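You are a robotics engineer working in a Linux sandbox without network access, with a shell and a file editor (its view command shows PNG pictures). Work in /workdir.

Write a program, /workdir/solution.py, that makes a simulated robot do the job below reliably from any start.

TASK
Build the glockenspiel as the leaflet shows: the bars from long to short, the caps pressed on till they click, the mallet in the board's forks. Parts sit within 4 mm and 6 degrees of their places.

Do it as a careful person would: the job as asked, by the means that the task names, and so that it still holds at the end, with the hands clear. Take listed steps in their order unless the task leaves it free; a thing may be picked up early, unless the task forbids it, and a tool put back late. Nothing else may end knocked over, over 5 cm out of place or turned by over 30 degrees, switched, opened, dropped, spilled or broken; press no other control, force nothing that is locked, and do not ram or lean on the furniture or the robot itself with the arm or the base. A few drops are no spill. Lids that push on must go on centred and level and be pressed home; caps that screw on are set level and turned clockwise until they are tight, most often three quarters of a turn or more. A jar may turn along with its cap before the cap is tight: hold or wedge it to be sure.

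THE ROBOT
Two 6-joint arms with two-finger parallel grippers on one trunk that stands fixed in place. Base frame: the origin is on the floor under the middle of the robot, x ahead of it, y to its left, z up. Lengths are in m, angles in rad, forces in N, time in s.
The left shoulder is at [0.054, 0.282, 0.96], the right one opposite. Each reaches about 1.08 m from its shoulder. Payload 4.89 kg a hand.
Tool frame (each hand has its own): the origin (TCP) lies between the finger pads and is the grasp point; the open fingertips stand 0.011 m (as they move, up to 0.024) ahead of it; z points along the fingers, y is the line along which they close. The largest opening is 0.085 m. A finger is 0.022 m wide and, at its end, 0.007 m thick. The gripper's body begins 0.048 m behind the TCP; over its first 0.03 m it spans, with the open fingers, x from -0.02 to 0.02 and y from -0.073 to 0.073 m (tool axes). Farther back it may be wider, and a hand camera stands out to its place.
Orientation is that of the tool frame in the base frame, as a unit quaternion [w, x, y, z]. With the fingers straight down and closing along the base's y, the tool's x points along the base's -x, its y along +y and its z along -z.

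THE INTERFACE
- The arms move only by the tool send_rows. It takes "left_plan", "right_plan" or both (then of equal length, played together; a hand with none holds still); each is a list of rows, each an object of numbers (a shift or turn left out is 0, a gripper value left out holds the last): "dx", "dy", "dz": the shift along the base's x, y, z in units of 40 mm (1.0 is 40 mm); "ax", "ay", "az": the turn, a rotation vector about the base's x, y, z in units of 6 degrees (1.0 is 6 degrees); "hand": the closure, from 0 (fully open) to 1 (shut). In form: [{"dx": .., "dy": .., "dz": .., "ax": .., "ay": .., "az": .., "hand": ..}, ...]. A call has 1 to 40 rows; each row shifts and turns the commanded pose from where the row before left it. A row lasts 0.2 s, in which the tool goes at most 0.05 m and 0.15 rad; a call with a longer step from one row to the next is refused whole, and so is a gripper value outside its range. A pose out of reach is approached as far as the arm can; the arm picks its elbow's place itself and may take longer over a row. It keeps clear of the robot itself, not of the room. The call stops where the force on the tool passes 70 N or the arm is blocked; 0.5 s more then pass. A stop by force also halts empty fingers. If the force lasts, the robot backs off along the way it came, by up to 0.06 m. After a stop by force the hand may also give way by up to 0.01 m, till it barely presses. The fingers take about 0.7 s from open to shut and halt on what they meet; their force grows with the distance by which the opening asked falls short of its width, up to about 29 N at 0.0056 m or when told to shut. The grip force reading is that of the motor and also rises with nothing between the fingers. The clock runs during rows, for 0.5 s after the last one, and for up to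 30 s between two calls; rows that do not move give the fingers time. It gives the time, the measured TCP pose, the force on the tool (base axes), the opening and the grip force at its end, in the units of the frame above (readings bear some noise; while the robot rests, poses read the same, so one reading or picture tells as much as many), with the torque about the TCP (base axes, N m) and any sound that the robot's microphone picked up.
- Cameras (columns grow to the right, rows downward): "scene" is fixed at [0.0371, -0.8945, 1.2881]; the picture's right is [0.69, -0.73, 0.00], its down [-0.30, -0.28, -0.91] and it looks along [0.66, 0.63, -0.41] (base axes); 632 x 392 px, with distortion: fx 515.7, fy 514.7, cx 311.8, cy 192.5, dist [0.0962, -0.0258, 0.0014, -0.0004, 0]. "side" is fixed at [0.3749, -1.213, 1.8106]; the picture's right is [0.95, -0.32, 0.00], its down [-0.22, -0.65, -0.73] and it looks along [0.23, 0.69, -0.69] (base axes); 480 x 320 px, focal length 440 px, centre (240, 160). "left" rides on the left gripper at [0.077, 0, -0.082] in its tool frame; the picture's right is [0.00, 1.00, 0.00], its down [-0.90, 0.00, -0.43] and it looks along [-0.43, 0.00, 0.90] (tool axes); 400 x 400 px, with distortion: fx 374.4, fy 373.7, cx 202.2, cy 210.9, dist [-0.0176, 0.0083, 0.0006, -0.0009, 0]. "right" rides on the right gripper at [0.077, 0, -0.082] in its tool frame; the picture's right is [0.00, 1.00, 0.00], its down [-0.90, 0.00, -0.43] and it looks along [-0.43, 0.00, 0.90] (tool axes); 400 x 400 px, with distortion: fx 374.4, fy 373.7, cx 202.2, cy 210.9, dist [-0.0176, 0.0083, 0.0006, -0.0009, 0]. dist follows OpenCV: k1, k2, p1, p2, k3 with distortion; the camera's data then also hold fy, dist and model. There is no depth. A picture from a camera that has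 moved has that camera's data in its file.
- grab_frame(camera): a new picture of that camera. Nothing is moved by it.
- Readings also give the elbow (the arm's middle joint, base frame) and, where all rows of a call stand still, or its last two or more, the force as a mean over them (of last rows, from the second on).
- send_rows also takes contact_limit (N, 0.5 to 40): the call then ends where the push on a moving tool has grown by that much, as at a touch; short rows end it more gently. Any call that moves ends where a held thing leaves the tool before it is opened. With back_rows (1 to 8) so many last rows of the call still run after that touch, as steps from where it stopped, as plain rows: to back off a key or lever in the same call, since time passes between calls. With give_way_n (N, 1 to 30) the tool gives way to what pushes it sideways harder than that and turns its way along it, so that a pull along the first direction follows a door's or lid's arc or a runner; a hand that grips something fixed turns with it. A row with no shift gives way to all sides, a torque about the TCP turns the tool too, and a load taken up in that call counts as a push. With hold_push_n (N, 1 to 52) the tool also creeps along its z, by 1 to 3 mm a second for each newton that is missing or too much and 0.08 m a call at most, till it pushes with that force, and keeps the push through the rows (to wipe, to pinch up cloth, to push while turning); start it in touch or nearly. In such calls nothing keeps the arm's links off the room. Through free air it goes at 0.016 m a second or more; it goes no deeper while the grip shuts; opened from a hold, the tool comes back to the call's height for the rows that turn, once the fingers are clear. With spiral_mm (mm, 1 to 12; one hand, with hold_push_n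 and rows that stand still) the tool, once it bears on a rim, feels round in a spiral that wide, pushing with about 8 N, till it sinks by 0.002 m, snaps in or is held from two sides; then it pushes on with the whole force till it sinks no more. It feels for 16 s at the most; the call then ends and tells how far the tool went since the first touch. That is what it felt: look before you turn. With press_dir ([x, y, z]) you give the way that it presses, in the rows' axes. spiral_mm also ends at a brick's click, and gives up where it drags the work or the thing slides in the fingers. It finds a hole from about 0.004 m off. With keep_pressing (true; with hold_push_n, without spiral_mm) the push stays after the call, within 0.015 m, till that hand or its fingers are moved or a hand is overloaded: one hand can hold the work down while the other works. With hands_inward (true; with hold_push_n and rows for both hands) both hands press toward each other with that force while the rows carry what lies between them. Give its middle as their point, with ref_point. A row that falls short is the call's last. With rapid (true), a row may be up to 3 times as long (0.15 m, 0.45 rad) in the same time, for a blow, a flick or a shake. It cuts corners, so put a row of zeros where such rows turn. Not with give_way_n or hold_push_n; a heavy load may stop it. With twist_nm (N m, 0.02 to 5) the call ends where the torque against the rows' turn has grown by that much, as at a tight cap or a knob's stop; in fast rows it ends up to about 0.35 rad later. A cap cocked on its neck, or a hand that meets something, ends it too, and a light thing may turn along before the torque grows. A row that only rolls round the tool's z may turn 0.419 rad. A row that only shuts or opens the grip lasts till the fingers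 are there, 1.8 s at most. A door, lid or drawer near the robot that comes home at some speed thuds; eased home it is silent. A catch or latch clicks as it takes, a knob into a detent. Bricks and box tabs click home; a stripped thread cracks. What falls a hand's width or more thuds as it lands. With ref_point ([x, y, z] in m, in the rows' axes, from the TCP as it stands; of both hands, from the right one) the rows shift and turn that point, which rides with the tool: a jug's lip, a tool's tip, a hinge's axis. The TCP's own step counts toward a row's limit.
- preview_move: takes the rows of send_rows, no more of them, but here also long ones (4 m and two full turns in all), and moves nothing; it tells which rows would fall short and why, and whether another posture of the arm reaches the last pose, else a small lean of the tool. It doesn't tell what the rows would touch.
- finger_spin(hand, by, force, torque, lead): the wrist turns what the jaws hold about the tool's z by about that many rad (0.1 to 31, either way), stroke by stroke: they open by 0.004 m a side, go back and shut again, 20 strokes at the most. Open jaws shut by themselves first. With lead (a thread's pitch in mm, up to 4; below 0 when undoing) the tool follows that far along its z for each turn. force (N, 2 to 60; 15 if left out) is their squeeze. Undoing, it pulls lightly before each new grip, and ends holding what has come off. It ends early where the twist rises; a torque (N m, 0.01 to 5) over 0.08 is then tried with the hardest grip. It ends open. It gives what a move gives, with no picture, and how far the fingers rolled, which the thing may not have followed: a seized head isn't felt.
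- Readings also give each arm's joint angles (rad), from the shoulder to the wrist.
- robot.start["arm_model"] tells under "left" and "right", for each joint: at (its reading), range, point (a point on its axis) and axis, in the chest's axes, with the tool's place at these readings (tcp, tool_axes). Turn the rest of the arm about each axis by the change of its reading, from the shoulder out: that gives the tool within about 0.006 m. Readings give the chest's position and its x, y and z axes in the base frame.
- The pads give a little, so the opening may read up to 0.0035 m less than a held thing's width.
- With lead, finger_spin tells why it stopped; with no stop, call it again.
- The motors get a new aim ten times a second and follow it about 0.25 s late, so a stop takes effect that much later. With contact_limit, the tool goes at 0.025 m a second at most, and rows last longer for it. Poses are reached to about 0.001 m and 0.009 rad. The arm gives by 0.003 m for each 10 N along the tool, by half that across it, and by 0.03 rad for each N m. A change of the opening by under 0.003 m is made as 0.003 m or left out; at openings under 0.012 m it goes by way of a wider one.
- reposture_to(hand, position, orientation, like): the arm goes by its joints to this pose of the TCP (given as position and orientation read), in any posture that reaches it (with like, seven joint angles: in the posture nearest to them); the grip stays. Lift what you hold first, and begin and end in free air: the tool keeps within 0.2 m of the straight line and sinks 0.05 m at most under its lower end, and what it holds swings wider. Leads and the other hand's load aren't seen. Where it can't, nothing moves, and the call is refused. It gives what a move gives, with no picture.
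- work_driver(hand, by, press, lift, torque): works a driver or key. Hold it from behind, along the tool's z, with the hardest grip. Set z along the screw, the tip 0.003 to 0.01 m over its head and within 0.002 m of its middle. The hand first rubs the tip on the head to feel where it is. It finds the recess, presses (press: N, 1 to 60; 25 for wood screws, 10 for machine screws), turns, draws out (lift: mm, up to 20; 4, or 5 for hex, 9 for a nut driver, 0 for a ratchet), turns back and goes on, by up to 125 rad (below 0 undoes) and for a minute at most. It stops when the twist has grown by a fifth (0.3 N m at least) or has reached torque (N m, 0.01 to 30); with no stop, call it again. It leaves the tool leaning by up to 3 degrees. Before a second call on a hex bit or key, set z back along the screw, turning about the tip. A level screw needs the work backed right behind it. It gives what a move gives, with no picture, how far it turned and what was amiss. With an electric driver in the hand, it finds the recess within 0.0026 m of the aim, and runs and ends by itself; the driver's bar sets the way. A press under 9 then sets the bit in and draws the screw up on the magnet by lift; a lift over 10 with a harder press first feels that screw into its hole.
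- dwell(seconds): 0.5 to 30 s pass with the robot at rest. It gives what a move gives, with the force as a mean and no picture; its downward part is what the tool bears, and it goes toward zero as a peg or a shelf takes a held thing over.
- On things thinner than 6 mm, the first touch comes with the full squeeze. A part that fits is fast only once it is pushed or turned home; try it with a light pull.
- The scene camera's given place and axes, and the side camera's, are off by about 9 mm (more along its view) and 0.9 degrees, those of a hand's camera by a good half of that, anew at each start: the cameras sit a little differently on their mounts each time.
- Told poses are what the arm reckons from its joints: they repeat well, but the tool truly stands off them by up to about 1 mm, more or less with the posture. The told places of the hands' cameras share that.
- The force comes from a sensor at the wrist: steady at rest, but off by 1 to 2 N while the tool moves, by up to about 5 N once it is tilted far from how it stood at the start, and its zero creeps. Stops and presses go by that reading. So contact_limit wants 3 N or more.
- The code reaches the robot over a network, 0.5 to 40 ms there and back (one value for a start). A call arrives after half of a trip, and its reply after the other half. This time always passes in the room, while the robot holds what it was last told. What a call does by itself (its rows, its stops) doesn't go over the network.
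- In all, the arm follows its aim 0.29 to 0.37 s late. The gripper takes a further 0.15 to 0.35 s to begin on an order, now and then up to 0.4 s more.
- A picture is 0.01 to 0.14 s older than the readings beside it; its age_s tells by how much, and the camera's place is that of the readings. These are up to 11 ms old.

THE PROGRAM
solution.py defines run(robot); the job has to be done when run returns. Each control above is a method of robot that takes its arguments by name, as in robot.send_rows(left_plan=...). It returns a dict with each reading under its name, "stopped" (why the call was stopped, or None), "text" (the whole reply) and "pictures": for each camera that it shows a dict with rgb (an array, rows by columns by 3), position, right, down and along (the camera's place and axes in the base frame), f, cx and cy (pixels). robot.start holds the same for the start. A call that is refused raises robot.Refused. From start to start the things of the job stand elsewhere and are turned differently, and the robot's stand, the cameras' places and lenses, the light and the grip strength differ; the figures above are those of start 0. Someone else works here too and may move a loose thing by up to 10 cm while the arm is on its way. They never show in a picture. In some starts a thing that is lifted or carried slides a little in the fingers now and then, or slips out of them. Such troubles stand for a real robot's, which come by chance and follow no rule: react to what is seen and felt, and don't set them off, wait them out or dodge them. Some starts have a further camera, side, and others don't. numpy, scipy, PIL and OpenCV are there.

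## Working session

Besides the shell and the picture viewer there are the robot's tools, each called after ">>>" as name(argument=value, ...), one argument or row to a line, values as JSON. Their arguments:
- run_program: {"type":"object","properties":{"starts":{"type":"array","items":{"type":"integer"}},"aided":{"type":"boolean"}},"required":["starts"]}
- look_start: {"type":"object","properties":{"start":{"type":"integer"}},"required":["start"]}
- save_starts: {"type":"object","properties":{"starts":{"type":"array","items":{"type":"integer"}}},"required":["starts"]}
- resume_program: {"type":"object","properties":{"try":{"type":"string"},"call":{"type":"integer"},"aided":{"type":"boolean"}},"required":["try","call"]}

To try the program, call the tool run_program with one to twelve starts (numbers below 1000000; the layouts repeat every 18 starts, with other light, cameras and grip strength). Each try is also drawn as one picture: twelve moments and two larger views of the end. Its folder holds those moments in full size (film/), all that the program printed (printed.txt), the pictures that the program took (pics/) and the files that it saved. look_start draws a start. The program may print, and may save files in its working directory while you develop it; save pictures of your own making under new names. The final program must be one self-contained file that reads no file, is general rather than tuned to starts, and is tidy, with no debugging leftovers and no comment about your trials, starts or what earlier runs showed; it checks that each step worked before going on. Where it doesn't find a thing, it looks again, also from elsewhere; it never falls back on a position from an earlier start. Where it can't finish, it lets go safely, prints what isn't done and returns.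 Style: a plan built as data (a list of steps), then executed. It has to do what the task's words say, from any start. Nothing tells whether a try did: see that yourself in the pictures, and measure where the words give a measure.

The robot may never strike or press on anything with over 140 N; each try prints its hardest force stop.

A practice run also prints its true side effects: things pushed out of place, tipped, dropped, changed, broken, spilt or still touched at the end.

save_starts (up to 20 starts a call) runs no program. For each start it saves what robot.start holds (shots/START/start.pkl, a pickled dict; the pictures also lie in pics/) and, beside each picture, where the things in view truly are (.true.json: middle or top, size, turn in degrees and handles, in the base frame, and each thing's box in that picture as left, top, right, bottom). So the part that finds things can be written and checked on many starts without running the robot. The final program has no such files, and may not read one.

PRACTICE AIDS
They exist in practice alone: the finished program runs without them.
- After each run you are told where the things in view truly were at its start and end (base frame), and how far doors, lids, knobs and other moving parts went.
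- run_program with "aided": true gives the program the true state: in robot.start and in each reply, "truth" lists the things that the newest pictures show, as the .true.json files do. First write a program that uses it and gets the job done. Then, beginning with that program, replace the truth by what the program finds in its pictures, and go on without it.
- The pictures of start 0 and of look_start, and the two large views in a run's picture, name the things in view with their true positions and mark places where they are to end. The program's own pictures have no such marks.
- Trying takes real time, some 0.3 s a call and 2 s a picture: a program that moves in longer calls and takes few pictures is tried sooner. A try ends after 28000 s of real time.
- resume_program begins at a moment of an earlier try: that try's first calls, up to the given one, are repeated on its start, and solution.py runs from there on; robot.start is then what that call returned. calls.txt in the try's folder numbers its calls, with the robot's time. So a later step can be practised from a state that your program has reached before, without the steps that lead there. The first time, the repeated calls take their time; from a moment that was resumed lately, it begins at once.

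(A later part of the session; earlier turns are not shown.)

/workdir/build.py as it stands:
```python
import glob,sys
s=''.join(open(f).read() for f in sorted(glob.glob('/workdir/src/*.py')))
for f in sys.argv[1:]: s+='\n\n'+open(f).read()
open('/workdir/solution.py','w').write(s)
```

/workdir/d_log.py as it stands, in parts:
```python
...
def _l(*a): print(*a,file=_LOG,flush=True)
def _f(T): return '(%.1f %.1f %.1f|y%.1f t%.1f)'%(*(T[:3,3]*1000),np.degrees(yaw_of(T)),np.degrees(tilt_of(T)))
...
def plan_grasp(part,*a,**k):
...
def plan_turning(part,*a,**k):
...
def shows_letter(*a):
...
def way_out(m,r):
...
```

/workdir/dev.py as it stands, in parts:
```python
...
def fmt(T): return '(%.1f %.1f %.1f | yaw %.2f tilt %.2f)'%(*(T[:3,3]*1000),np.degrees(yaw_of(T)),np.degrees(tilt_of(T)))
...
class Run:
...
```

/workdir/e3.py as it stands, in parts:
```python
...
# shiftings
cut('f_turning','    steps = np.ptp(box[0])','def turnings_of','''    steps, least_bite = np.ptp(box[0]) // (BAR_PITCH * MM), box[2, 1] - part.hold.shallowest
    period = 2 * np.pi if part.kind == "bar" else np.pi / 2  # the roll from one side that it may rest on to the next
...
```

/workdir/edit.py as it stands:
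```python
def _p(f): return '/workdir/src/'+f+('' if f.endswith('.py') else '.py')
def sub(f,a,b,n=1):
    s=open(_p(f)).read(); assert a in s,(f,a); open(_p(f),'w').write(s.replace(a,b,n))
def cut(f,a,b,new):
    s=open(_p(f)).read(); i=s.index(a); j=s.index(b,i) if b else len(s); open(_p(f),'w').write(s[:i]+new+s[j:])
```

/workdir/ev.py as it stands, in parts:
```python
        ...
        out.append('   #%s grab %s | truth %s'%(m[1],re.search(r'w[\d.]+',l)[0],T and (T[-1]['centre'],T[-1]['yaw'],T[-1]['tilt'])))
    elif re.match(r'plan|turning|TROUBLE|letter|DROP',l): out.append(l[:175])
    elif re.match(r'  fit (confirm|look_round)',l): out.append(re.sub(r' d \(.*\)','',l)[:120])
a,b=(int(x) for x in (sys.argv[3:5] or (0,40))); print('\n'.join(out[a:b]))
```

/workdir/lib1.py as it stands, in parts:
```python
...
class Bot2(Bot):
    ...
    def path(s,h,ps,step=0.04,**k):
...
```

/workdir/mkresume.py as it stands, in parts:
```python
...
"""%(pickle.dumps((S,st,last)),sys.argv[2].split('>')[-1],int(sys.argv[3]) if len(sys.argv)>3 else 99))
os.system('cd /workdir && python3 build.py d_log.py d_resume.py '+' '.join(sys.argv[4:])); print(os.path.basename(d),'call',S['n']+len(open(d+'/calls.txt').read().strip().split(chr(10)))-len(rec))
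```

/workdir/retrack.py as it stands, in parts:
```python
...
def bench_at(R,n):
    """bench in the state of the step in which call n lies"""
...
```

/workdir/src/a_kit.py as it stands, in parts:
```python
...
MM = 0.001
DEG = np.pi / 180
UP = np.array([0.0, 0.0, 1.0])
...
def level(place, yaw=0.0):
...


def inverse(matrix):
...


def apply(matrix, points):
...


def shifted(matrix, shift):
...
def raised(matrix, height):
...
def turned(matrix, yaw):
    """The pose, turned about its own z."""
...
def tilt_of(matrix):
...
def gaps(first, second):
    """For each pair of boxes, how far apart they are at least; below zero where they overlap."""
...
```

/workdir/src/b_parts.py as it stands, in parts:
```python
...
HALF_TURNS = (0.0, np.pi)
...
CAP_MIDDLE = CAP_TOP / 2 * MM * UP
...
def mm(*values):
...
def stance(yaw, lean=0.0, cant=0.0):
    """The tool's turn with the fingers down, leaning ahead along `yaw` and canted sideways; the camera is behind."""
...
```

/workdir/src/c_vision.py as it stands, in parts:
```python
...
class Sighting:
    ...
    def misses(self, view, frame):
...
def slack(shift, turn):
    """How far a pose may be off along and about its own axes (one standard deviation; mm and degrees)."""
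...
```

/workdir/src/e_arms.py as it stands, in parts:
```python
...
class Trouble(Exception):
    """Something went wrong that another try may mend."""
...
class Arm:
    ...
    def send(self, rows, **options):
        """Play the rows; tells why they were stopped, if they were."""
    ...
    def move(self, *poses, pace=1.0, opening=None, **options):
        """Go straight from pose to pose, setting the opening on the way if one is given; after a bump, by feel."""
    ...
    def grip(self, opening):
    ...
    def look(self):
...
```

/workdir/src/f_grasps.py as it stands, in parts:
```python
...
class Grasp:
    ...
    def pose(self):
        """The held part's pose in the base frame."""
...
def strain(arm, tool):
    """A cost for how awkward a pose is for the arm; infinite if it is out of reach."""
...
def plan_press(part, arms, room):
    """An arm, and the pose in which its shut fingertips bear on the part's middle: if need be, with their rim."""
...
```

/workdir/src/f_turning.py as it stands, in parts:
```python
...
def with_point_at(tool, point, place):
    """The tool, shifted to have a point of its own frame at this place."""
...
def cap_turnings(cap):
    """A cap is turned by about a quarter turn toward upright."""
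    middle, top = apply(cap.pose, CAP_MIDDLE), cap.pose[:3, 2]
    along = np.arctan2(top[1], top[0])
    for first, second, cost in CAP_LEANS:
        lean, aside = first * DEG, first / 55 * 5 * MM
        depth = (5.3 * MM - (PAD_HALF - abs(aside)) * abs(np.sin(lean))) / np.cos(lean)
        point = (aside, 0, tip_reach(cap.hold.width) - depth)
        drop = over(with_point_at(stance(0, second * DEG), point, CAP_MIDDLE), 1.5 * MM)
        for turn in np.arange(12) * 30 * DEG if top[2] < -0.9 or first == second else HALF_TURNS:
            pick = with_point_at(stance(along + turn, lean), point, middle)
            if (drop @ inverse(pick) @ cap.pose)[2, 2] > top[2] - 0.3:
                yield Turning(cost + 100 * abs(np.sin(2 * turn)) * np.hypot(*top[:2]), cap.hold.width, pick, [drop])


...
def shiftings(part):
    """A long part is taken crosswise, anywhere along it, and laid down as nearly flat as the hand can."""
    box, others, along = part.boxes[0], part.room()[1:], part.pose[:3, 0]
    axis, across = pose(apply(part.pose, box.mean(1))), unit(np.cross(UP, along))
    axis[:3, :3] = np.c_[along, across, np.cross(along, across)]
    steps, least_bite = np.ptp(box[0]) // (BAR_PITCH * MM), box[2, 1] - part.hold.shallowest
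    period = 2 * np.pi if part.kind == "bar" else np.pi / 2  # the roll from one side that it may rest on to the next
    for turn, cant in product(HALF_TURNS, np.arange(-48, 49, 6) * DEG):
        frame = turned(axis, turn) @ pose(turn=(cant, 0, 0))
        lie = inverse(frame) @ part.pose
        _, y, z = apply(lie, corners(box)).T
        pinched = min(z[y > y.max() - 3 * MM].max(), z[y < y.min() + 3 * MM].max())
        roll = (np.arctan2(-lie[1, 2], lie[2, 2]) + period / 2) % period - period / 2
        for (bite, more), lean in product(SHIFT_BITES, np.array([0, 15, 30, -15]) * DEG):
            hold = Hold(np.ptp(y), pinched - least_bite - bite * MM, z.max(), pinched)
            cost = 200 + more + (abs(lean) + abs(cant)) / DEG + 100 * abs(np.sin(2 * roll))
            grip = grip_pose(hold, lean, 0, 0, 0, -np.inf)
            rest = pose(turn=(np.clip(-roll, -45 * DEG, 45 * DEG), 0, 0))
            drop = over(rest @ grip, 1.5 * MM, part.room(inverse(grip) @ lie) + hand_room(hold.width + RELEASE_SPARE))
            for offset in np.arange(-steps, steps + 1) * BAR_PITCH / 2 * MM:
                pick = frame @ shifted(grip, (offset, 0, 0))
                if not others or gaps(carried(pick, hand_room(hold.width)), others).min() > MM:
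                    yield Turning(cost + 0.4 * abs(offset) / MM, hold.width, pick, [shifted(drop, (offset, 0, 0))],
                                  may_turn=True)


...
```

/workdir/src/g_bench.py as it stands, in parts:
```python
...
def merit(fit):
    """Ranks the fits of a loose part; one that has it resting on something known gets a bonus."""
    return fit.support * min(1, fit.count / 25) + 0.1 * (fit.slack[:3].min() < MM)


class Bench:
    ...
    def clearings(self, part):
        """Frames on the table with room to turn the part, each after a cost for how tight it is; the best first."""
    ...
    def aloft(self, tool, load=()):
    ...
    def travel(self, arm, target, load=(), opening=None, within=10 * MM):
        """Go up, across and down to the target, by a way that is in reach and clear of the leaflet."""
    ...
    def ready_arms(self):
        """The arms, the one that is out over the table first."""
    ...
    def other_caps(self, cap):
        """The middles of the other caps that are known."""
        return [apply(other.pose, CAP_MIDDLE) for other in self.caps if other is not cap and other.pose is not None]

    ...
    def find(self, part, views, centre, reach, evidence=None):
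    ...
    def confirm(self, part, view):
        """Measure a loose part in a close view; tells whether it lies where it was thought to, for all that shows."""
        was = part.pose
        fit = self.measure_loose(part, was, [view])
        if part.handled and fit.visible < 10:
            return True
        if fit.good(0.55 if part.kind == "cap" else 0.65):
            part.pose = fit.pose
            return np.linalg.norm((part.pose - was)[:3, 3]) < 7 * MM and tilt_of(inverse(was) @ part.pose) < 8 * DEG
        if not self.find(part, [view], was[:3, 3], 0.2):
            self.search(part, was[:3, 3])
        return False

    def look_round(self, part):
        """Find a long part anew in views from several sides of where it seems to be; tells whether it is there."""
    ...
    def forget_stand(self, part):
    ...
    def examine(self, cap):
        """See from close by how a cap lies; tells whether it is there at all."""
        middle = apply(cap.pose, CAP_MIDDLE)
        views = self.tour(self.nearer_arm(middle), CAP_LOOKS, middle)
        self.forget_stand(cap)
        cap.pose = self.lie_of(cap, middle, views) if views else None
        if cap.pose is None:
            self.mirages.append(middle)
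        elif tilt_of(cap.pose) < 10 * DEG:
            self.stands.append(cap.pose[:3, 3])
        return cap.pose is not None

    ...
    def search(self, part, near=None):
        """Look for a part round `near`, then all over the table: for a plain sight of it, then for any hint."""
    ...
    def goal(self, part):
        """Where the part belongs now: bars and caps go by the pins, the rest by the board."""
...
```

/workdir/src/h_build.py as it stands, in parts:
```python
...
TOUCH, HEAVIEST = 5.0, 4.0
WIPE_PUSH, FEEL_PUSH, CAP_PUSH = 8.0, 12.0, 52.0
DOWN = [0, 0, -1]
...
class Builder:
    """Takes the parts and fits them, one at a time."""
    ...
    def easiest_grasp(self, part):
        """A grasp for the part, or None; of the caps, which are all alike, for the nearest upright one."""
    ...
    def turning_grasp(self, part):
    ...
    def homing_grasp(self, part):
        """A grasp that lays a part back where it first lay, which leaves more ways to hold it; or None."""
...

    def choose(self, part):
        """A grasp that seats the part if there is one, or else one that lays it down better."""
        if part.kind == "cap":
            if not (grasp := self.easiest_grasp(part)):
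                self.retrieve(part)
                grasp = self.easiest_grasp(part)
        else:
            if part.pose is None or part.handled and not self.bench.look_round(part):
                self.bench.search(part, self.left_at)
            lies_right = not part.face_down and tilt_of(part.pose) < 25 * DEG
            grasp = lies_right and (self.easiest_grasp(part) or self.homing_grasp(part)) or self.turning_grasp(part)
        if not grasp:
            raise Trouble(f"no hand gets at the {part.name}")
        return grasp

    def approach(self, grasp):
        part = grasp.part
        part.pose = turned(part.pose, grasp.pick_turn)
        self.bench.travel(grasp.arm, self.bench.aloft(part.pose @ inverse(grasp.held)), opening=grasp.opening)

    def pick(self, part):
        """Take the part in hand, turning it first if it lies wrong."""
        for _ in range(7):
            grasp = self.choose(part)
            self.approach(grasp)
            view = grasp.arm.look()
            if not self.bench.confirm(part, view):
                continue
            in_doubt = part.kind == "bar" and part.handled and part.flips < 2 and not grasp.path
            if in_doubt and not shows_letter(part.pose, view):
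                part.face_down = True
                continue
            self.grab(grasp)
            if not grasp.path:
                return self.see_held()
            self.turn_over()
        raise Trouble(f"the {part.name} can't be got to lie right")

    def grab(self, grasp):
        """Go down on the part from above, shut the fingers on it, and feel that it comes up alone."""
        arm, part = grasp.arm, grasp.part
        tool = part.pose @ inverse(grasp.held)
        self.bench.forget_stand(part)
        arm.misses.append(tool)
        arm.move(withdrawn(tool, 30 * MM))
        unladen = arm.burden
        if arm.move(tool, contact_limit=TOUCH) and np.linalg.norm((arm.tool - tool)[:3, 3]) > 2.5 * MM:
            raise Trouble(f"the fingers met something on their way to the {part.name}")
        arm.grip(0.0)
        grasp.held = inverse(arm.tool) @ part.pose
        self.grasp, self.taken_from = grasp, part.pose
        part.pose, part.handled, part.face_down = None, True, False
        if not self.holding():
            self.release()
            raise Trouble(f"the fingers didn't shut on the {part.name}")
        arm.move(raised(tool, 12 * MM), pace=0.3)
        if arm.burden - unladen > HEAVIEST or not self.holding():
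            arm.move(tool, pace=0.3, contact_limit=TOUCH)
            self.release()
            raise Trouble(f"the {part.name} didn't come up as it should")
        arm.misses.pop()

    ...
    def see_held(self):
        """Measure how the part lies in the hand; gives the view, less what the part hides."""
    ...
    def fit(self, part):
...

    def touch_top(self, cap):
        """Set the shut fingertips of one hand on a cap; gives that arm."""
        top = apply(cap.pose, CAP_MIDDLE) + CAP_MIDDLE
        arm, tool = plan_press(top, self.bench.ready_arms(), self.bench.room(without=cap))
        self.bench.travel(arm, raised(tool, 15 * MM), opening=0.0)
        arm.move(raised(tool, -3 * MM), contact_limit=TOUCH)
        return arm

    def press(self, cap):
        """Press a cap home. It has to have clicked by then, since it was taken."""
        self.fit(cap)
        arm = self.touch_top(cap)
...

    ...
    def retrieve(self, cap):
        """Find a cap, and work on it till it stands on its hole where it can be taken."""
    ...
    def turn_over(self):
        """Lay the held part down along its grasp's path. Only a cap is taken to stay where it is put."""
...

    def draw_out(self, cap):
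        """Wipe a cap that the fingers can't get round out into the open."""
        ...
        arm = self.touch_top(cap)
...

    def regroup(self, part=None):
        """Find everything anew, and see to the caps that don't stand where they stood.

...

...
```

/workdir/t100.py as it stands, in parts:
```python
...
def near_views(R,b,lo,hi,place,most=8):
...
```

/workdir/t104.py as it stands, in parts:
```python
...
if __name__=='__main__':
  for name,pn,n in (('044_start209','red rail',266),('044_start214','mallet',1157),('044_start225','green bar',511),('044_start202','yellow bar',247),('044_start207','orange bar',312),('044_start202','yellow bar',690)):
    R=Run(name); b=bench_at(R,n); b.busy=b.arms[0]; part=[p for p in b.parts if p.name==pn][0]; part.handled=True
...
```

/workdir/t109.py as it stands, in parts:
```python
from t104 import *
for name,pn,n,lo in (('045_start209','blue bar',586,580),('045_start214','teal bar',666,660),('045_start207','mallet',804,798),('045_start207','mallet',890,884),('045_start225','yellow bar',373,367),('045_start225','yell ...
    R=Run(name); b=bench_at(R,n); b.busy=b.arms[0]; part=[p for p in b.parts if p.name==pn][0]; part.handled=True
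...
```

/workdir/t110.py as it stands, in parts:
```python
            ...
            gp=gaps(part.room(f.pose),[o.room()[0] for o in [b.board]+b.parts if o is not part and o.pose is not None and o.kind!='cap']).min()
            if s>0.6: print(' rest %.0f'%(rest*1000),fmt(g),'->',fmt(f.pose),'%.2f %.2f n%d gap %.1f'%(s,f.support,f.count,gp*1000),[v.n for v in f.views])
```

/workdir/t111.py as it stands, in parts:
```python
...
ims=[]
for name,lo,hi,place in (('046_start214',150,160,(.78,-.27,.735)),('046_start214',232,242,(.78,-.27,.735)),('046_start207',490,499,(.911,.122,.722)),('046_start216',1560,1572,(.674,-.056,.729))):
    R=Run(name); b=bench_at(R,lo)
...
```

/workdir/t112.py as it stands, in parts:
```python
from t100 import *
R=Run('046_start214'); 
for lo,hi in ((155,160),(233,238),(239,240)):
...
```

```bash
cd /workdir && cat > /tmp/e.py <<'E'
import sys; sys.path.insert(0,'/workdir')
from edit import *
sub('f_turning','middle, top = apply(cap.pose, CAP_MIDDLE), cap.pose[:3, 2]','top = cap.pose[:3, 2]')
sub('f_turning','pick = with_point_at(stance(along + turn, lean), point, middle)','pick = with_point_at(stance(along + turn, lean), point, cap.middle)')
sub('f_turning','axis, across = pose(apply(part.pose, box.mean(1))), unit','axis, across = pose(part.middle), unit')
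sub('g_bench','[apply(other.pose, CAP_MIDDLE) for other in','[other.middle for other in')
sub('g_bench','middle = apply(cap.pose, CAP_MIDDLE)\n','middle = cap.middle\n')
cut('h_build','    def touch_top(self, cap):','    def press(self, cap):','''    def touch_top(self, part):
        """Set the shut fingertips of one hand on a part; gives that arm."""
        arm, tool = plan_press(part, self.bench.ready_arms(), self.bench.room(without=part))
        self.bench.travel(arm, raised(tool, 15 * MM), opening=0.0)
        arm.move(raised(tool, -3 * MM), contact_limit=TOUCH)
        return arm

''')
cut('h_build','    def draw_out(self, cap):','    def regroup(','''    def draw_out(self, part):
        """Wipe a part that the fingers can't get round out into the open."""
        shift = way_out(part, self.bench.room(without=part))
        arm = self.touch_top(part)
        self.bench.forget_stand(part)
        self.left_at, part.pose, part.handled = part.middle + shift, None, True
        arm.send([{}] * 3, hold_push_n=WIPE_PUSH, press_dir=DOWN)
        arm.move(shifted(arm.tool, shift), pace=0.08, hold_push_n=WIPE_PUSH, press_dir=DOWN)
        arm.move(raised(arm.tool, 40 * MM), pace=0.4)

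''')
cut('h_build','    def choose(self, part):','    def grab(self, grasp):','''    def choose(self, part):
        """A grasp that seats the part if there is one, or else one that lays it down better; or None."""
        if part.kind == "cap":
            if not (grasp := self.easiest_grasp(part)):
                self.retrieve(part)
            return grasp or self.easiest_grasp(part)
        if part.pose is None or part.handled and not self.bench.look_round(part):
            self.bench.search(part, self.left_at)
        lies_right = not part.face_down and tilt_of(part.pose) < 25 * DEG
        return lies_right and (self.easiest_grasp(part) or self.homing_grasp(part)) or self.turning_grasp(part)

    def approach(self, grasp):
        arm, part = grasp.arm, grasp.part
        part.pose = turned(part.pose, grasp.pick_turn)
        arm.misses.append(part.pose @ inverse(grasp.held))
        self.bench.travel(arm, self.bench.aloft(arm.misses[-1]), opening=grasp.opening)
        arm.misses.pop()

    def pick(self, part):
        """Take the part in hand, turning it first if it lies wrong."""
        for _ in range(7):
            if not (grasp := self.choose(part)):
                self.draw_out(part)
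                continue
            self.approach(grasp)
            view = grasp.arm.look()
            if not self.bench.confirm(part, view):
                continue
            in_doubt = part.kind == "bar" and part.handled and part.flips < 2 and not grasp.path
            if in_doubt and not shows_letter(part.pose, view):
                part.face_down = True
                continue
            self.grab(grasp)
            if not grasp.path:
                return self.see_held()
            self.turn_over()
        raise Trouble(f"the {part.name} can't be got to lie right")

''')
sub('d_log.py','','') if 0 else None
E
python3 /tmp/e.py; sed -i 's/s=_wo(m,r); _l(.way_out.,np.round(m\*1000)/s=_wo(m,r); _l("way_out",m.name,np.round(m.middle*1000)/' d_log.py; tail -3 d_log.py; sed -i "s/plan|turning|TROUBLE|letter|DROP/plan|turning|TROUBLE|letter|DROP|way_out/" ev.py
cat > t113.py <<'E'
from t100 import *
import time
for name,pn,lo,hi,place in (('046_start214','red rail',155,160,(.78,-.273,.737)),('046_start214','red rail',233,238,(.78,-.273,.737)),('046_start207','teal bar',494,499,(.911,.122,.722)),('046_start216','mallet',1562,1568,(.674,-.056,.729))):
    R=Run(name); b=bench_at(R,hi); part=[p for p in b.parts if p.name==pn][0]; part.handled=True; place=np.array(place)
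    vs=near_views(R,b,lo,hi,place,3); b.busy=b.arms[vs[0].camera is b.arms[1].camera]; part.pose=None
    ok=b.find(part,vs,place,0.25); print(name,pn,ok and fmt(part.pose))
    room=b.room(without=part)
    g=plan_turning(part,b.clearings(part),b.arms,room); print('  turning',g and fmt(part.pose@inverse(g.held)))
    s=way_out(part,room); a,t=plan_press(part,b.arms,room); print('  way',np.round(s*1000),a.side,fmt(t))
    part.pose=shifted(part.pose,s); print('  then',bool(plan_grasp(part,b.goal(part),b.arms,room)),bool(plan_turning(part,b.clearings(part),b.arms,room)))
R=Run('046_start216')
for d in R.fits:
    if d['who']=='confirm' and d['n']<1700 and (d['name']=='mallet' or d['count']<25): print(d['n'],d['name'],d['count'],'%.2f'%d['sup'])
E
python3 t113.py
```

```text
_wo=way_out
def way_out(m,r):
    s=_wo(m,r); _l("way_out",m.name,np.round(m.middle*1000),np.round(s*1000)); return s
046_start214 red rail (650.1 -262.5 724.9 | yaw 2.64 tilt 59.67)
  turning (587.3 -289.2 757.5 | yaw -87.31 tilt 157.67)
  way [-28.  16.   0.] right (650.5 -271.8 762.3 | yaw -165.91 tilt 180.00)
  then False True
046_start214 red rail (780.2 -256.0 724.9 | yaw 2.62 tilt 59.70)
  turning (716.2 -256.7 750.4 | yaw -177.38 tilt 150.00)
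  way [28. 16.  0.] right (780.6 -265.3 762.3 | yaw -167.88 tilt 180.00)
  then False True
046_start207 teal bar (912.0 122.1 719.1 | yaw 3.89 tilt 0.60)
  turning None
  way [-32.   0.   0.] left (918.3 119.9 748.8 | yaw 160.71 tilt 175.00)
  then True True
046_start216 mallet (673.9 -55.9 728.4 | yaw -116.64 tilt 0.51)
  turning (678.9 -45.9 749.1 | yaw -116.64 tilt 179.49)
  way [ -0. -32.   0.] left (678.9 -46.1 755.8 | yaw 143.02 tilt 180.00)
  then True True
949 orange bar's cap 24 0.93
1521 mallet 34 0.97
1570 mallet 1 0.50
1570 mallet 1 0.50
1586 mallet 4 1.00
1586 mallet 4 1.00
1602 mallet 0 0.00
1602 mallet 0 0.00
1618 mallet 0 0.00
1618 mallet 2 1.00
1634 mallet 0 0.00
1634 mallet 0 0.00
1650 mallet 2 0.50
1650 mallet 2 0.67
1666 mallet 2 1.00
1666 mallet 1 0.50
```

```bash
cd /workdir && cat > t114.py <<'E'
from t100 import *
R=Run('046_start214'); b=bench_at(R,160); part=b.rails[0]; part.handled=True; place=np.array((.78,-.273,.737))
vs=near_views(R,b,155,160,place,3); b.busy=b.arms[1]; part.pose=None
ml=b.measure_loose
def m(p,g,v,r):
    f=ml(p,g,v,r); print(fmt(g),'->',fmt(f.pose),'%.2f'%f.support,f.count,'%.0f'%f.visible,'merit %.2f'%merit(f),len(v),'gap %.1f'%(1000*gaps(part.room(f.pose),[b.rails[1].room()[0],b.board.room()[0]]).min())); return f
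b.measure_loose=m
b.find(part,vs,place,0.25)
E
python3 t114.py
```

```text
(779.0 -275.5 718.3 | yaw 4.00 tilt 0.00) -> (778.4 -258.3 722.9 | yaw 2.71 tilt 51.99) 0.85 773 411 merit 0.85 3 gap -0.8
(714.5 -280.0 718.3 | yaw 4.00 tilt 0.00) -> (700.5 -280.7 718.9 | yaw 2.55 tilt 0.06) 0.34 202 303 merit 0.44 3 gap -3.3
(843.5 -272.5 718.3 | yaw 4.00 tilt 0.00) -> (838.6 -274.4 718.9 | yaw 2.66 tilt 0.04) 0.29 293 402 merit 0.39 3 gap -0.9
(650.0 -283.0 718.3 | yaw 4.00 tilt 0.00) -> (652.8 -283.2 718.9 | yaw 2.63 tilt 0.08) 0.35 110 162 merit 0.45 2 gap -3.7
(779.0 -252.6 726.3 | yaw 4.00 tilt 90.00) -> (780.3 -256.5 724.6 | yaw 2.64 tilt 59.92) 0.91 961 485 merit 0.91 3 gap -2.4
(782.0 -295.4 726.3 | yaw -176.00 tilt 90.00) -> (781.6 -300.4 734.4 | yaw -178.24 tilt 69.58) 0.52 427 420 merit 0.52 3 gap -19.2
(843.5 -249.6 726.3 | yaw 4.00 tilt 90.00) -> (844.5 -253.5 724.5 | yaw 2.63 tilt 59.94) 0.74 802 463 merit 0.74 3 gap -1.2
(846.5 -292.4 726.3 | yaw -176.00 tilt 90.00) -> (845.7 -298.2 737.2 | yaw -178.17 tilt 68.52) 0.43 377 420 merit 0.43 3 gap -17.3
(714.5 -257.1 726.3 | yaw 4.00 tilt 90.00) -> (715.7 -259.5 724.8 | yaw 2.64 tilt 59.78) 0.88 697 395 merit 0.88 3 gap -2.9
(717.5 -299.9 726.3 | yaw -176.00 tilt 90.00) -> (715.8 -302.5 731.4 | yaw -178.75 tilt 70.11) 0.60 394 350 merit 0.60 3 gap -18.5
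(908.0 -245.1 726.3 | yaw 4.00 tilt 90.00) -> (908.9 -250.5 724.3 | yaw 2.63 tilt 60.12) 0.55 571 393 merit 0.55 3 gap 0.0
(911.0 -287.9 726.3 | yaw -176.00 tilt 90.00) -> (912.4 -290.6 726.1 | yaw -175.88 tilt 90.01) 0.22 231 382 merit 0.32 3 gap -13.1
(650.0 -260.1 726.3 | yaw 4.00 tilt 90.00) -> (650.1 -262.5 724.9 | yaw 2.64 tilt 59.67) 0.94 357 204 merit 0.94 2 gap -3.0
(653.0 -302.9 726.3 | yaw -176.00 tilt 90.00) -> (651.4 -302.9 730.4 | yaw -179.49 tilt 68.61) 0.68 228 181 merit 0.68 2 gap -17.5
(903.5 -492.5 726.3 | yaw 0.00 tilt 90.00) -> (895.5 -485.0 725.8 | yaw 0.14 tilt 59.93) 0.41 103 74 merit 0.41 1 gap 177.2
(903.5 -535.5 726.3 | yaw 180.00 tilt 90.00) -> (904.4 -533.0 724.6 | yaw -179.59 tilt 87.69) 0.54 81 42 merit 0.54 1 gap 191.3
(972.5 -242.1 726.3 | yaw 4.00 tilt 90.00) -> (972.4 -247.5 723.6 | yaw 2.70 tilt 60.08) 0.39 356 321 merit 0.39 3 gap 1.4
(975.5 -284.9 726.3 | yaw -176.00 tilt 90.00) -> (976.8 -282.5 726.3 | yaw -173.48 tilt 90.00) 0.15 134 306 merit 0.25 3 gap -11.3
(968.0 -492.5 726.3 | yaw 0.00 tilt 90.00) -> (966.1 -487.7 726.3 | yaw 0.01 tilt 90.00) 0.31 64 58 merit 0.41 1 gap 183.8
(968.0 -535.5 726.3 | yaw 180.00 tilt 90.00) -> (972.0 -533.3 726.3 | yaw -179.39 tilt 90.00) 0.41 58 38 merit 0.51 1 gap 192.3
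(839.0 -494.0 726.3 | yaw 0.00 tilt 90.00) -> (839.7 -488.8 726.3 | yaw 0.65 tilt 90.00) 0.27 34 38 merit 0.37 1 gap 184.3
(839.0 -537.0 726.3 | yaw 180.00 tilt 90.00) -> (841.1 -533.8 726.3 | yaw -177.77 tilt 90.00) 0.51 45 26 merit 0.61 1 gap 188.9
(911.6 -363.1 726.3 | yaw 108.00 tilt 90.00) -> (916.0 -361.8 726.3 | yaw 105.17 tilt 90.00) 0.09 88 385 merit 0.19 3 gap -14.9
(952.4 -349.9 726.3 | yaw -72.00 tilt 90.00) -> (957.5 -344.2 726.3 | yaw -71.48 tilt 90.00) 0.12 112 322 merit 0.22 3 gap -6.6
```

```bash
cd /workdir && cat > /tmp/e.py <<'E'
import sys; sys.path.insert(0,'/workdir')
from edit import *
sub('g_bench','''    """Ranks the fits of a loose part; one that has it resting on something known gets a bonus."""
    return fit.support * min(1, fit.count / 25) + 0.1 * (fit.slack[:3].min() < MM)''','''    """Ranks the fits of a loose part, with a bonus for resting on something known and for showing much of it."""
    return fit.support * min(1, fit.count / 25) + 0.1 * (fit.slack[:3].min() < MM) + fit.found / 3000''')
sub('g_bench','fit.visible < 10:','fit.visible < 4:')
E
python3 /tmp/e.py; python3 t113.py | head -12; timeout 500 python3 t109.py | grep -v tracked | cut -c1-170
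```

```text
046_start214 red rail (780.3 -256.5 724.6 | yaw 2.64 tilt 59.92)
  turning (716.3 -256.3 751.6 | yaw -177.36 tilt 150.00)
  way [28. 16.  0.] right (780.7 -265.8 762.0 | yaw -167.92 tilt 180.00)
  then False True
046_start214 red rail (780.2 -256.0 724.9 | yaw 2.62 tilt 59.70)
  turning (716.2 -256.7 750.4 | yaw -177.38 tilt 150.00)
  way [28. 16.  0.] right (780.6 -265.3 762.3 | yaw -167.88 tilt 180.00)
  then False True
046_start207 teal bar (912.0 122.1 719.1 | yaw 3.89 tilt 0.60)
  turning None
  way [-32.   0.   0.] left (918.3 119.9 748.8 | yaw 160.71 tilt 175.00)
  then True True
045_start209 blue bar 3 [0.809, 0.041, 0.762] -87.0 43 -> (809.9 39.6 759.5 | yaw 3.69 tilt 47.12) 3.5s
      shift ('cant 42 lean -0 w 5.4/14.4', '(721.1 -267.0 730.1 | yaw 61.11 tilt 44.12)') 6.1s
045_start214 teal bar 3 [0.807, -0.009, 0.762] -92.0 45 -> (807.7 -7.4 759.5 | yaw -1.59 tilt 45.91) 0.9s
      shift ('cant -42 lean 1 w 5.9/14.9', '(816.8 119.9 729.3 | yaw -5.79 tilt 42.90)') 5.0s
045_start207 mallet 3 [0.742, -0.019, 0.755] -113.0 38 -> (742.6 -19.8 755.2 | yaw -113.10 tilt 15.49) 1.7s
045_start207 mallet 3 [0.742, -0.019, 0.755] -113.0 38 -> (742.7 -19.8 755.0 | yaw -113.05 tilt 15.49) 1.6s
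045_start225 yellow bar 3 [0.771, -0.334, 0.722] 89.0 0 -> (771.1 -334.3 720.8 | yaw 179.19 tilt 0.45) 1.9s
045_start225 yellow bar 3 [0.77, -0.334, 0.722] 89.0 0 -> (770.1 -334.7 720.9 | yaw 178.96 tilt 0.75) 1.9s
045_start211 blue bar 3 [0.786, 0.261, 0.722] -87.0 0 -> (785.4 261.6 719.7 | yaw 2.44 tilt 0.49) 2.2s
045_start211 blue bar 3 [0.787, 0.255, 0.722] -89.0 0 -> (786.5 254.7 719.6 | yaw 0.65 tilt 0.63) 1.9s
045_start202 pink bar 3 [0.792, 0.094, 0.722] -90.0 0 -> (792.5 92.6 717.4 | yaw 0.35 tilt 0.35) 2.2s
045_start211 pink bar 3 [0.73, 0.207, 0.747] -89.0 16 -> (730.3 206.6 744.8 | yaw -177.54 tilt 15.35) 2.2s
045_start213 green bar 3 [0.911, -0.029, 0.762] -106.0 38 -> (910.2 -27.8 760.0 | yaw 163.95 tilt 38.84) 2.7s
      shift ('cant -48 lean -10 w 6.4/15.4', '(714.5 44.0 728.6 | yaw -126.19 tilt 41.84)') 6.0s
045_start213 green bar 3 [0.911, -0.031, 0.763] -57.0 90 -> (911.3 -28.7 764.4 | yaw 164.48 tilt 90.20) 2.3s
      shift ('cant 0 lean -15 w 5.1/21.1', '(834.9 -367.5 731.2 | yaw 144.02 tilt 45.20)') 4.5s
044_start225 green bar 3 [0.924, 0.117, 0.73] -138.0 7 -> (923.9 116.0 726.1 | yaw 132.53 tilt 4.81) 3.3s
      shift ('cant 0 lean -5 w 25.1/41.1', '(820.4 224.4 723.1 | yaw -121.09 tilt 0.00)') 7.7s
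044_start202 yellow bar 3 [0.753, 0.074, 0.728] 90.0 153 -> (753.0 71.7 721.1 | yaw 0.31 tilt 26.58) 4.8s
      shift ('cant -0 lean -1 w 24.6/40.6', '(811.0 -326.6 731.2 | yaw -6.00 tilt 0.00)') 8.5s
```

```bash
cd /workdir && cat > d_drop5.py <<'E'
# parts are let go on purpose right beside things
_DONE={}
def _place(b,part):
    k=int(abs(b.board.pose[0,3]*1e7))%2; s=1 if k else -1
    return {'green rail':(mm(0,-112.5-8-3,0),0,14),'red bar':(mm(s*(155+12.5+3),-20,0),90,12),'orange bar':(mm(60*s,-112.5-12.5-2,0),0,30),
     'yellow bar':(mm(60,-22-8-12.5-4,9.5),3,22),'mallet':(mm(0,-112.5-11,0),0,38)}.get(part.name)
_al=Builder.align
def _align(s):
    g=s.grasp; b=s.bench; arm=g.arm
    n=_DONE.get(g.part.name,0); _DONE[g.part.name]=n+1; p=_place(b,g.part)
    if n or p is None: return _al(s)
    ts=[b.board.pose@level(p[0]+p[2]*MM*UP,p[1]*DEG+t)@inverse(g.held) for t in HALF_TURNS]
    t=min(ts,key=lambda t:strain(arm,t))
    if strain(arm,t)==np.inf: return _al(s)
    b.travel(arm,raised(t,0.03),g.load); arm.move(t,contact_limit=5); _l('DROP #%d'%_N[0],g.part.name,_f(g.pose))
    arm.grip(g.width+0.008); arm.move(raised(arm.tool,0.03)); arm.grip(0.0); raise Trouble('(let go)')
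Builder.align=_align
_mp=make_plan
def make_plan(b,bu): return [s for s in _mp(b,bu) if not any(w in s.words for w in('cap','teal','blue','purple','pink','green bar','check'))]
E
python3 build.py d_log.py d_drop5.py
```

```text
(no output)
```

>>> run_program(
  starts=[220,221,222,223],
  aided=true,
)

```text
start 220: the program ran to its end; ended at 1711 s after 834 calls; force stops 0; side effects: none; picture: runs/047_start220/film.png
truly, at the start (base frame, m): glockenspiel board middle [0.856, -0.088, 0.735], turned 90.0 degrees; red felted rail middle [0.821, -0.284, 0.739], turned 2.0 degrees; green felted rail middle [0.965, -0.393, 0.736], turned -1.0 degrees; red bar middle [0.732, 0.267, 0.734], turned -90.0 degrees; orange bar middle [0.924, 0.18, 0.734], turned -109.0 degrees; yellow bar middle [0.731, 0.157, 0.734], turned -90.0 degrees; green bar middle [0.96, 0.284, 0.734], turned -109.0 degrees; teal bar middle [0.906, 0.128, 0.734], turned -109.0 degrees; blue bar middle [0.732, 0.322, 0.734], turned -90.0 degrees; purple bar middle [0.942, 0.232, 0.734], turned -109.0 degrees; pink bar middle [0.731, 0.212, 0.734], turned -90.0 degrees; mallet middle [0.679, -0.019, 0.741], turned -74.0 degrees; pin cap middle [0.668, -0.334, 0.726], turned -75.0 degrees; pin cap middle [0.789, -0.383, 0.726], turned -106.0 degrees; pin cap middle [0.832, -0.428, 0.726], turned 32.0 degrees; pin cap middle [0.694, -0.187, 0.726], turned -60.0 degrees
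truly, at the end (base frame, m): glockenspiel board middle [0.854, -0.102, 0.735], turned 91.0 degrees; red felted rail middle [0.799, -0.103, 0.748], turned 88.0 degrees; green felted rail middle [0.873, -0.102, 0.745], turned 94.0 degrees; red bar middle [0.838, -0.214, 0.753], turned -90.0 degrees; orange bar middle [0.837, -0.182, 0.753], turned -90.0 degrees; yellow bar middle [0.837, -0.15, 0.753], turned -89.0 degrees; green bar middle [0.96, 0.284, 0.734], turned -109.0 degrees; teal bar middle [0.906, 0.128, 0.734], turned -109.0 degrees; blue bar middle [0.732, 0.322, 0.734], turned -90.0 degrees; purple bar middle [0.942, 0.232, 0.734], turned -109.0 degrees; pink bar middle [0.731, 0.212, 0.734], turned -90.0 degrees; mallet middle [0.948, -0.1, 0.746], turned 91.0 degrees; pin cap middle [0.668, -0.334, 0.726], turned -75.0 degrees; pin cap middle [0.789, -0.383, 0.726], turned -106.0 degrees; pin cap middle [0.832, -0.428, 0.726], turned 32.0 degrees; pin cap middle [0.694, -0.187, 0.726], turned -60.0 degrees
Trying to fit the red bar: (let go).
Trying to fit the yellow bar: (let go).
Trying to fit the yellow bar: the yellow bar can't be got to lie right.
Trying to fit the yellow bar: the yellow bar can't be got to lie right.
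Trying to fit the yellow bar: the yellow bar can't be got to lie right.
Trying to fit the yellow bar: it slipped out of the fingers.
Trying to fit the mallet: (let go).

start 221: the program ran to its end; ended at 2377 s after 1056 calls; force stops 0; side effects: none; picture: runs/047_start221/film.png
truly, at the start (base frame, m): glockenspiel board middle [0.79, -0.095, 0.735], turned -96.0 degrees; red felted rail middle [0.743, -0.314, 0.739], turned 0.0 degrees; green felted rail middle [0.728, -0.385, 0.736], turned 0.0 degrees; red bar middle [0.66, 0.23, 0.734], turned -88.0 degrees; orange bar middle [0.91, 0.205, 0.734], turned -123.0 degrees; yellow bar middle [0.664, 0.121, 0.734], turned -88.0 degrees; green bar middle [0.969, 0.297, 0.734], turned -123.0 degrees; teal bar middle [0.88, 0.159, 0.734], turned -123.0 degrees; blue bar middle [0.658, 0.285, 0.734], turned -88.0 degrees; purple bar middle [0.939, 0.251, 0.734], turned -123.0 degrees; pink bar middle [0.662, 0.175, 0.734], turned -88.0 degrees; mallet middle [0.608, -0.099, 0.741], turned -99.0 degrees; pin cap middle [0.567, -0.325, 0.726], turned -17.0 degrees; pin cap middle [0.92, -0.48, 0.726], turned 178.0 degrees; pin cap middle [0.94, -0.301, 0.726], turned 146.0 degrees; pin cap middle [0.779, -0.484, 0.726], turned 89.0 degrees
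truly, at the end (base frame, m): glockenspiel board middle [0.791, -0.096, 0.735], turned -96.0 degrees; red felted rail middle [0.846, -0.101, 0.748], turned 81.0 degrees; green felted rail middle [0.771, -0.093, 0.745], turned 87.0 degrees; red bar middle [0.82, 0.015, 0.753], turned -97.0 degrees; orange bar middle [0.816, -0.017, 0.753], turned 84.0 degrees; yellow bar middle [0.736, -0.151, 0.731], turned 178.0 degrees; green bar middle [0.969, 0.297, 0.734], turned -123.0 degrees; teal bar middle [0.88, 0.159, 0.734], turned -123.0 degrees; blue bar middle [0.658, 0.285, 0.734], turned -88.0 degrees; purple bar middle [0.939, 0.251, 0.734], turned -123.0 degrees; pink bar middle [0.662, 0.175, 0.734], turned -88.0 degrees; mallet middle [0.608, -0.099, 0.741], turned -99.0 degrees; pin cap middle [0.567, -0.325, 0.726], turned -17.0 degrees; pin cap middle [0.92, -0.48, 0.726], turned 178.0 degrees; pin cap middle [0.94, -0.301, 0.726], turned 146.0 degrees; pin cap middle [0.779, -0.484, 0.726], turned 89.0 degrees
Trying to fit the green rail: (let go).
Trying to fit the orange bar: (let go).
Trying to fit the yellow bar: (let go).
Trying to fit the yellow bar: the yellow bar can't be got to lie right.
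Trying to fit the yellow bar: the yellow bar can't be got to lie right.
Trying to fit the yellow bar: the yellow bar can't be got to lie right.
Trying to fit the yellow bar: the yellow bar can't be got to lie right.
Trying to fit the yellow bar: the yellow bar can't be got to lie right.
Trying to fit the yellow bar: the yellow bar can't be got to lie right.
Not done: fit the yellow bar; fit the mallet

start 222: the program ran to its end; ended at 2514 s after 1152 calls; force stops 0; side effects: none; picture: runs/047_start222/film.png
truly, at the start (base frame, m): glockenspiel board middle [0.79, 0.06, 0.735], turned -92.0 degrees; red felted rail middle [0.727, -0.158, 0.739], turned 0.0 degrees; green felted rail middle [0.872, -0.389, 0.736], turned 166.0 degrees; red bar middle [0.646, 0.395, 0.734], turned -89.0 degrees; orange bar middle [0.825, 0.354, 0.734], turned -88.0 degrees; yellow bar middle [0.649, 0.285, 0.734], turned -89.0 degrees; green bar middle [0.821, 0.464, 0.734], turned -88.0 degrees; teal bar middle [0.827, 0.299, 0.734], turned -88.0 degrees; blue bar middle [0.645, 0.45, 0.734], turned -89.0 degrees; purple bar middle [0.823, 0.409, 0.734], turned -88.0 degrees; pink bar middle [0.648, 0.34, 0.734], turned -89.0 degrees; mallet middle [0.6, 0.061, 0.741], turned -92.0 degrees; pin cap middle [1.002, -0.291, 0.726], turned 132.0 degrees; pin cap middle [0.698, -0.327, 0.726], turned 36.0 degrees; pin cap middle [0.645, -0.238, 0.726], turned 114.0 degrees; pin cap middle [0.935, -0.177, 0.726], turned -14.0 degrees
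truly, at the end (base frame, m): glockenspiel board middle [0.792, 0.059, 0.735], turned -92.0 degrees; red felted rail middle [0.847, 0.057, 0.748], turned -95.0 degrees; green felted rail middle [0.773, 0.059, 0.745], turned -89.0 degrees; red bar middle [0.814, 0.171, 0.753], turned -92.0 degrees; orange bar middle [0.813, 0.138, 0.753], turned -92.0 degrees; yellow bar middle [0.741, 0.0, 0.731], turned -179.0 degrees; green bar middle [0.821, 0.464, 0.734], turned -88.0 degrees; teal bar middle [0.827, 0.299, 0.734], turned -88.0 degrees; blue bar middle [0.646, 0.452, 0.734], turned -89.0 degrees; purple bar middle [0.823, 0.409, 0.734], turned -88.0 degrees; pink bar middle [0.647, 0.342, 0.734], turned -89.0 degrees; mallet middle [0.599, 0.062, 0.741], turned -91.0 degrees; pin cap middle [1.002, -0.291, 0.726], turned 132.0 degrees; pin cap middle [0.698, -0.327, 0.726], turned 36.0 degrees; pin cap middle [0.645, -0.238, 0.726], turned 114.0 degrees; pin cap middle [0.935, -0.177, 0.726], turned -14.0 degrees
Trying to fit the green rail: (let go).
Trying to fit the red bar: (let go).
Trying to fit the orange bar: (let go).
Trying to fit the yellow bar: (let go).
Trying to fit the yellow bar: the yellow bar can't be got to lie right.
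Trying to fit the yellow bar: the yellow bar can't be got to lie right.
Trying to fit the yellow bar: the yellow bar can't be got to lie right.
Trying to fit the yellow bar: the yellow bar can't be got to lie right.
Trying to fit the yellow bar: the yellow bar can't be got to lie right.
Trying to fit the yellow bar: the yellow bar can't be got to lie right.
Not done: fit the yellow bar; fit the mallet

start 223: the program ran to its end; ended at 2329 s after 1087 calls; force stops 0; side effects: none; picture: runs/047_start223/film.png
truly, at the start (base frame, m): glockenspiel board middle [0.791, -0.004, 0.735], turned -91.0 degrees; red felted rail middle [0.736, -0.21, 0.739], turned 2.0 degrees; green felted rail middle [0.765, -0.262, 0.736], turned 0.0 degrees; red bar middle [0.678, 0.302, 0.734], turned -87.0 degrees; orange bar middle [0.856, 0.303, 0.734], turned -89.0 degrees; yellow bar middle [0.684, 0.192, 0.734], turned -87.0 degrees; green bar middle [0.853, 0.413, 0.734], turned -89.0 degrees; teal bar middle [0.857, 0.248, 0.734], turned -89.0 degrees; blue bar middle [0.675, 0.357, 0.734], turned -87.0 degrees; purple bar middle [0.854, 0.358, 0.734], turned -89.0 degrees; pink bar middle [0.681, 0.247, 0.734], turned -87.0 degrees; mallet middle [0.594, 0.025, 0.741], turned -95.0 degrees; pin cap middle [0.784, -0.342, 0.726], turned 5.0 degrees; pin cap middle [0.635, -0.348, 0.726], turned -167.0 degrees; pin cap middle [0.878, -0.314, 0.726], turned -30.0 degrees; pin cap middle [0.953, -0.25, 0.726], turned -89.0 degrees
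truly, at the end (base frame, m): glockenspiel board middle [0.793, -0.003, 0.735], turned -91.0 degrees; red felted rail middle [0.849, -0.004, 0.748], turned 86.0 degrees; green felted rail middle [0.774, -0.003, 0.745], turned 93.0 degrees; red bar middle [0.813, 0.109, 0.753], turned -90.0 degrees; orange bar middle [0.812, 0.077, 0.753], turned -91.0 degrees; yellow bar middle [0.743, -0.064, 0.731], turned -178.0 degrees; green bar middle [0.853, 0.413, 0.734], turned -89.0 degrees; teal bar middle [0.857, 0.248, 0.734], turned -89.0 degrees; blue bar middle [0.675, 0.357, 0.734], turned -87.0 degrees; purple bar middle [0.854, 0.358, 0.734], turned -89.0 degrees; pink bar middle [0.681, 0.247, 0.734], turned -87.0 degrees; mallet middle [0.594, 0.025, 0.741], turned -95.0 degrees; pin cap middle [0.784, -0.342, 0.726], turned 5.0 degrees; pin cap middle [0.635, -0.348, 0.726], turned -167.0 degrees; pin cap middle [0.878, -0.314, 0.726], turned -30.0 degrees; pin cap middle [0.953, -0.25, 0.726], turned -89.0 degrees
Trying to fit the green rail: (let go).
Trying to fit the red bar: (let go).
Trying to fit the orange bar: (let go).
Trying to fit the yellow bar: (let go).
Trying to fit the yellow bar: the yellow bar can't be got to lie right.
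Trying to fit the yellow bar: the yellow bar can't be got to lie right.
Trying to fit the yellow bar: the yellow bar can't be got to lie right.
Trying to fit the yellow bar: the yellow bar can't be got to lie right.
Trying to fit the yellow bar: the yellow bar can't be got to lie right.
Trying to fit the yellow bar: the yellow bar can't be got to lie right.
Not done: fit the yellow bar; fit the mallet
```

```bash
cd /workdir && for r in 220 221 222 223; do echo == $r; grep -c way_out runs/047_start$r/log.txt; grep "way_out\|^DROP" runs/047_start$r/log.txt | head -8 | cut -c1-100; done; python3 ev.py 047_start222 "yellow bar" | cut -c1-150 | head -30; grep -A8 -m1 "way_out yellow" runs/047_start222/log.txt | cut -c1-200
```

```text
== 220
23
DROP #115 red bar (873.2 84.1 731.6|y0.6 t0.2)
way_out red bar [874.  84. 721.] [-23. -23.   0.]
way_out red bar [857.  66. 721.] [-31.   8.   0.]
way_out red bar [828.  74. 722.] [-31.   8.   0.]
DROP #243 yellow bar (895.7 -40.4 750.3|y94.7 t0.4)
way_out yellow bar [895. -41. 730.] [16. 28.  0.]
way_out yellow bar [894. -40. 731.] [16. 28.  0.]
way_out yellow bar [895. -40. 730.] [16. 28.  0.]
== 221
44
DROP #93 green rail (667.1 -83.1 733.6|y84.5 t0.3)
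DROP #216 orange bar (657.0 -140.8 748.3|y-96.1 t0.2)
way_out orange bar [ 658. -142.  724.] [ 0. 32.  0.]
way_out orange bar [ 658. -111.  722.] [-16. -28.   0.]
DROP #318 yellow bar (737.4 -149.1 750.6|y-92.8 t0.2)
way_out yellow bar [ 735. -150.  733.] [-16. -28.   0.]
way_out yellow bar [ 735. -150.  733.] [-16. -28.   0.]
way_out yellow bar [ 735. -150.  733.] [-16. -28.   0.]
== 222
49
DROP #95 green rail (667.1 64.8 732.4|y87.6 t0.2)
DROP #181 red bar (776.4 230.5 744.3|y-2.5 t0.1)
way_out red bar [777. 231. 721.] [23. 23.  0.]
DROP #266 orange bar (662.1 4.2 749.8|y-92.4 t0.2)
way_out orange bar [660.   5. 722.] [ -0. -32.   0.]
way_out orange bar [661. -26. 721.] [ 0. 32.  0.]
way_out orange bar [662.   6. 722.] [-8. 31.  0.]
way_out orange bar [655.  36. 721.] [-16.  28.   0.]
== 223
44
DROP #91 green rail (667.0 -3.2 732.9|y89.5 t0.3)
DROP #181 red bar (768.0 -176.0 732.0|y-0.6 t0.2)
way_out red bar [ 768. -178.  722.] [ -0. -32.   0.]
DROP #265 orange bar (663.6 -58.9 748.5|y-91.2 t0.3)
way_out orange bar [666. -60. 721.] [-32.   0.   0.]
DROP #352 yellow bar (744.4 -59.1 750.0|y-88.3 t0.2)
way_out yellow bar [745. -60. 730.] [-16. -28.   0.]
way_out yellow bar [744. -60. 730.] [-16. -28.   0.]
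plan yellow bar (650.0 284.2 731.1|y1.3 t0.0) left lean 15 cant -0 x -3 open 41 turns 0 0 0.0s
  fit confirm yellow bar [406] (648.8 286.7 731.0|y0.7 t0.0) sup 0.96 n183
   #407 grab w40.9 | truth ([0.648, 0.287, 0.734], -89.0, 0)
   #408 grab w40.9 | truth ([0.648, 0.287, 0.734], -89.0, 0)
   #409 grab w24.8 | truth ([0.648, 0.286, 0.735], -89.0, 0)
DROP #415 yellow bar (744.4 1.3 749.8|y-89.1 t0.2)
TROUBLE #418 (let go)
plan yellow bar NONE (744.2 1.2 730.4|y90.8 t0.0)
plan yellow bar NONE (744.2 1.2 730.4|y90.8 t0.0)
turning NONE yellow bar (744.2 1.2 730.4|y90.8 t0.0) 144 6.4s
way_out yellow bar [744.   1. 733.] [-16. -28.   0.]
plan yellow bar NONE (743.9 1.1 730.3|y90.9 t0.0)
plan yellow bar NONE (743.9 1.1 730.3|y90.9 t0.0)
turning NONE yellow bar (743.9 1.1 730.3|y90.9 t0.0) 144 6.5s
way_out yellow bar [744.   1. 733.] [-16. -28.   0.]
plan yellow bar NONE (743.5 0.7 730.4|y90.9 t0.0)
plan yellow bar NONE (743.5 0.7 730.4|y90.9 t0.0)
turning NONE yellow bar (743.5 0.7 730.4|y90.9 t0.0) 144 7.3s
way_out yellow bar [743.   1. 733.] [-16. -28.   0.]
plan yellow bar NONE (743.2 0.5 730.3|y90.9 t0.0)
plan yellow bar NONE (743.2 0.5 730.3|y90.9 t0.0)
turning NONE yellow bar (743.2 0.5 730.3|y90.9 t0.0) 144 8.1s
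way_out yellow bar [743.   1. 733.] [-16. -28.   0.]
plan yellow bar NONE (742.7 0.2 730.4|y90.9 t0.0)
plan yellow bar NONE (742.7 0.2 730.4|y90.9 t0.0)
turning NONE yellow bar (742.7 0.2 730.4|y90.9 t0.0) 144 7.6s
way_out yellow bar [743.   0. 733.] [-16.  28.   0.]
plan yellow bar NONE (742.9 0.3 730.3|y90.9 t0.0)
plan yellow bar NONE (742.9 0.3 730.3|y90.9 t0.0)
turning NONE yellow bar (742.9 0.3 730.3|y90.9 t0.0) 144 7.4s
way_out yellow bar [744.   1. 733.] [-16. -28.   0.]
   #451 travel r n9  t884 [744.4   2.2 775.2] F [0.5, 0.3, 0.8] w0.0   
   #452 touch_top r n1 {'contact_limit': 5.0} t886 [744.7   0.9 757.5] F [1.2, 0.2, 1.8] w0.0   
   #453 draw_out r n3 {'hold_push_n': 8.0, 'press_dir': [0, 0, -1]} t887 [744.7   0.9 757.4] F [-1.5, -0.9, 8.7] w0.0   
   #454 draw_out r n11 {'hold_push_n': 8.0, 'press_dir': [0, 0, -1]} t890 [728.5 -25.2 757.3] F [1.5, 4.6, 7.3] w0.0   
   #455 draw_out r n3  t891 [727.9 -26.9 793.4] F [0.3, 0.2, -0.4] w0.0   
   #456 travel r n1  t892 [728.3 -26.5 805.2] F [0.3, 0.4, -0.2] w0.0   
   #457 travel r n5  t893 [724.3 -28.5 960.6] F [0.1, 0.3, -0.2] w84.8   
  fit candidates yellow bar [458] (743.9 0.8 731.1|y90.9 t0.0) d (-0.22 -0.28 -0.06|0.00 0.01 -1.14) sup 1.00 n128
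```

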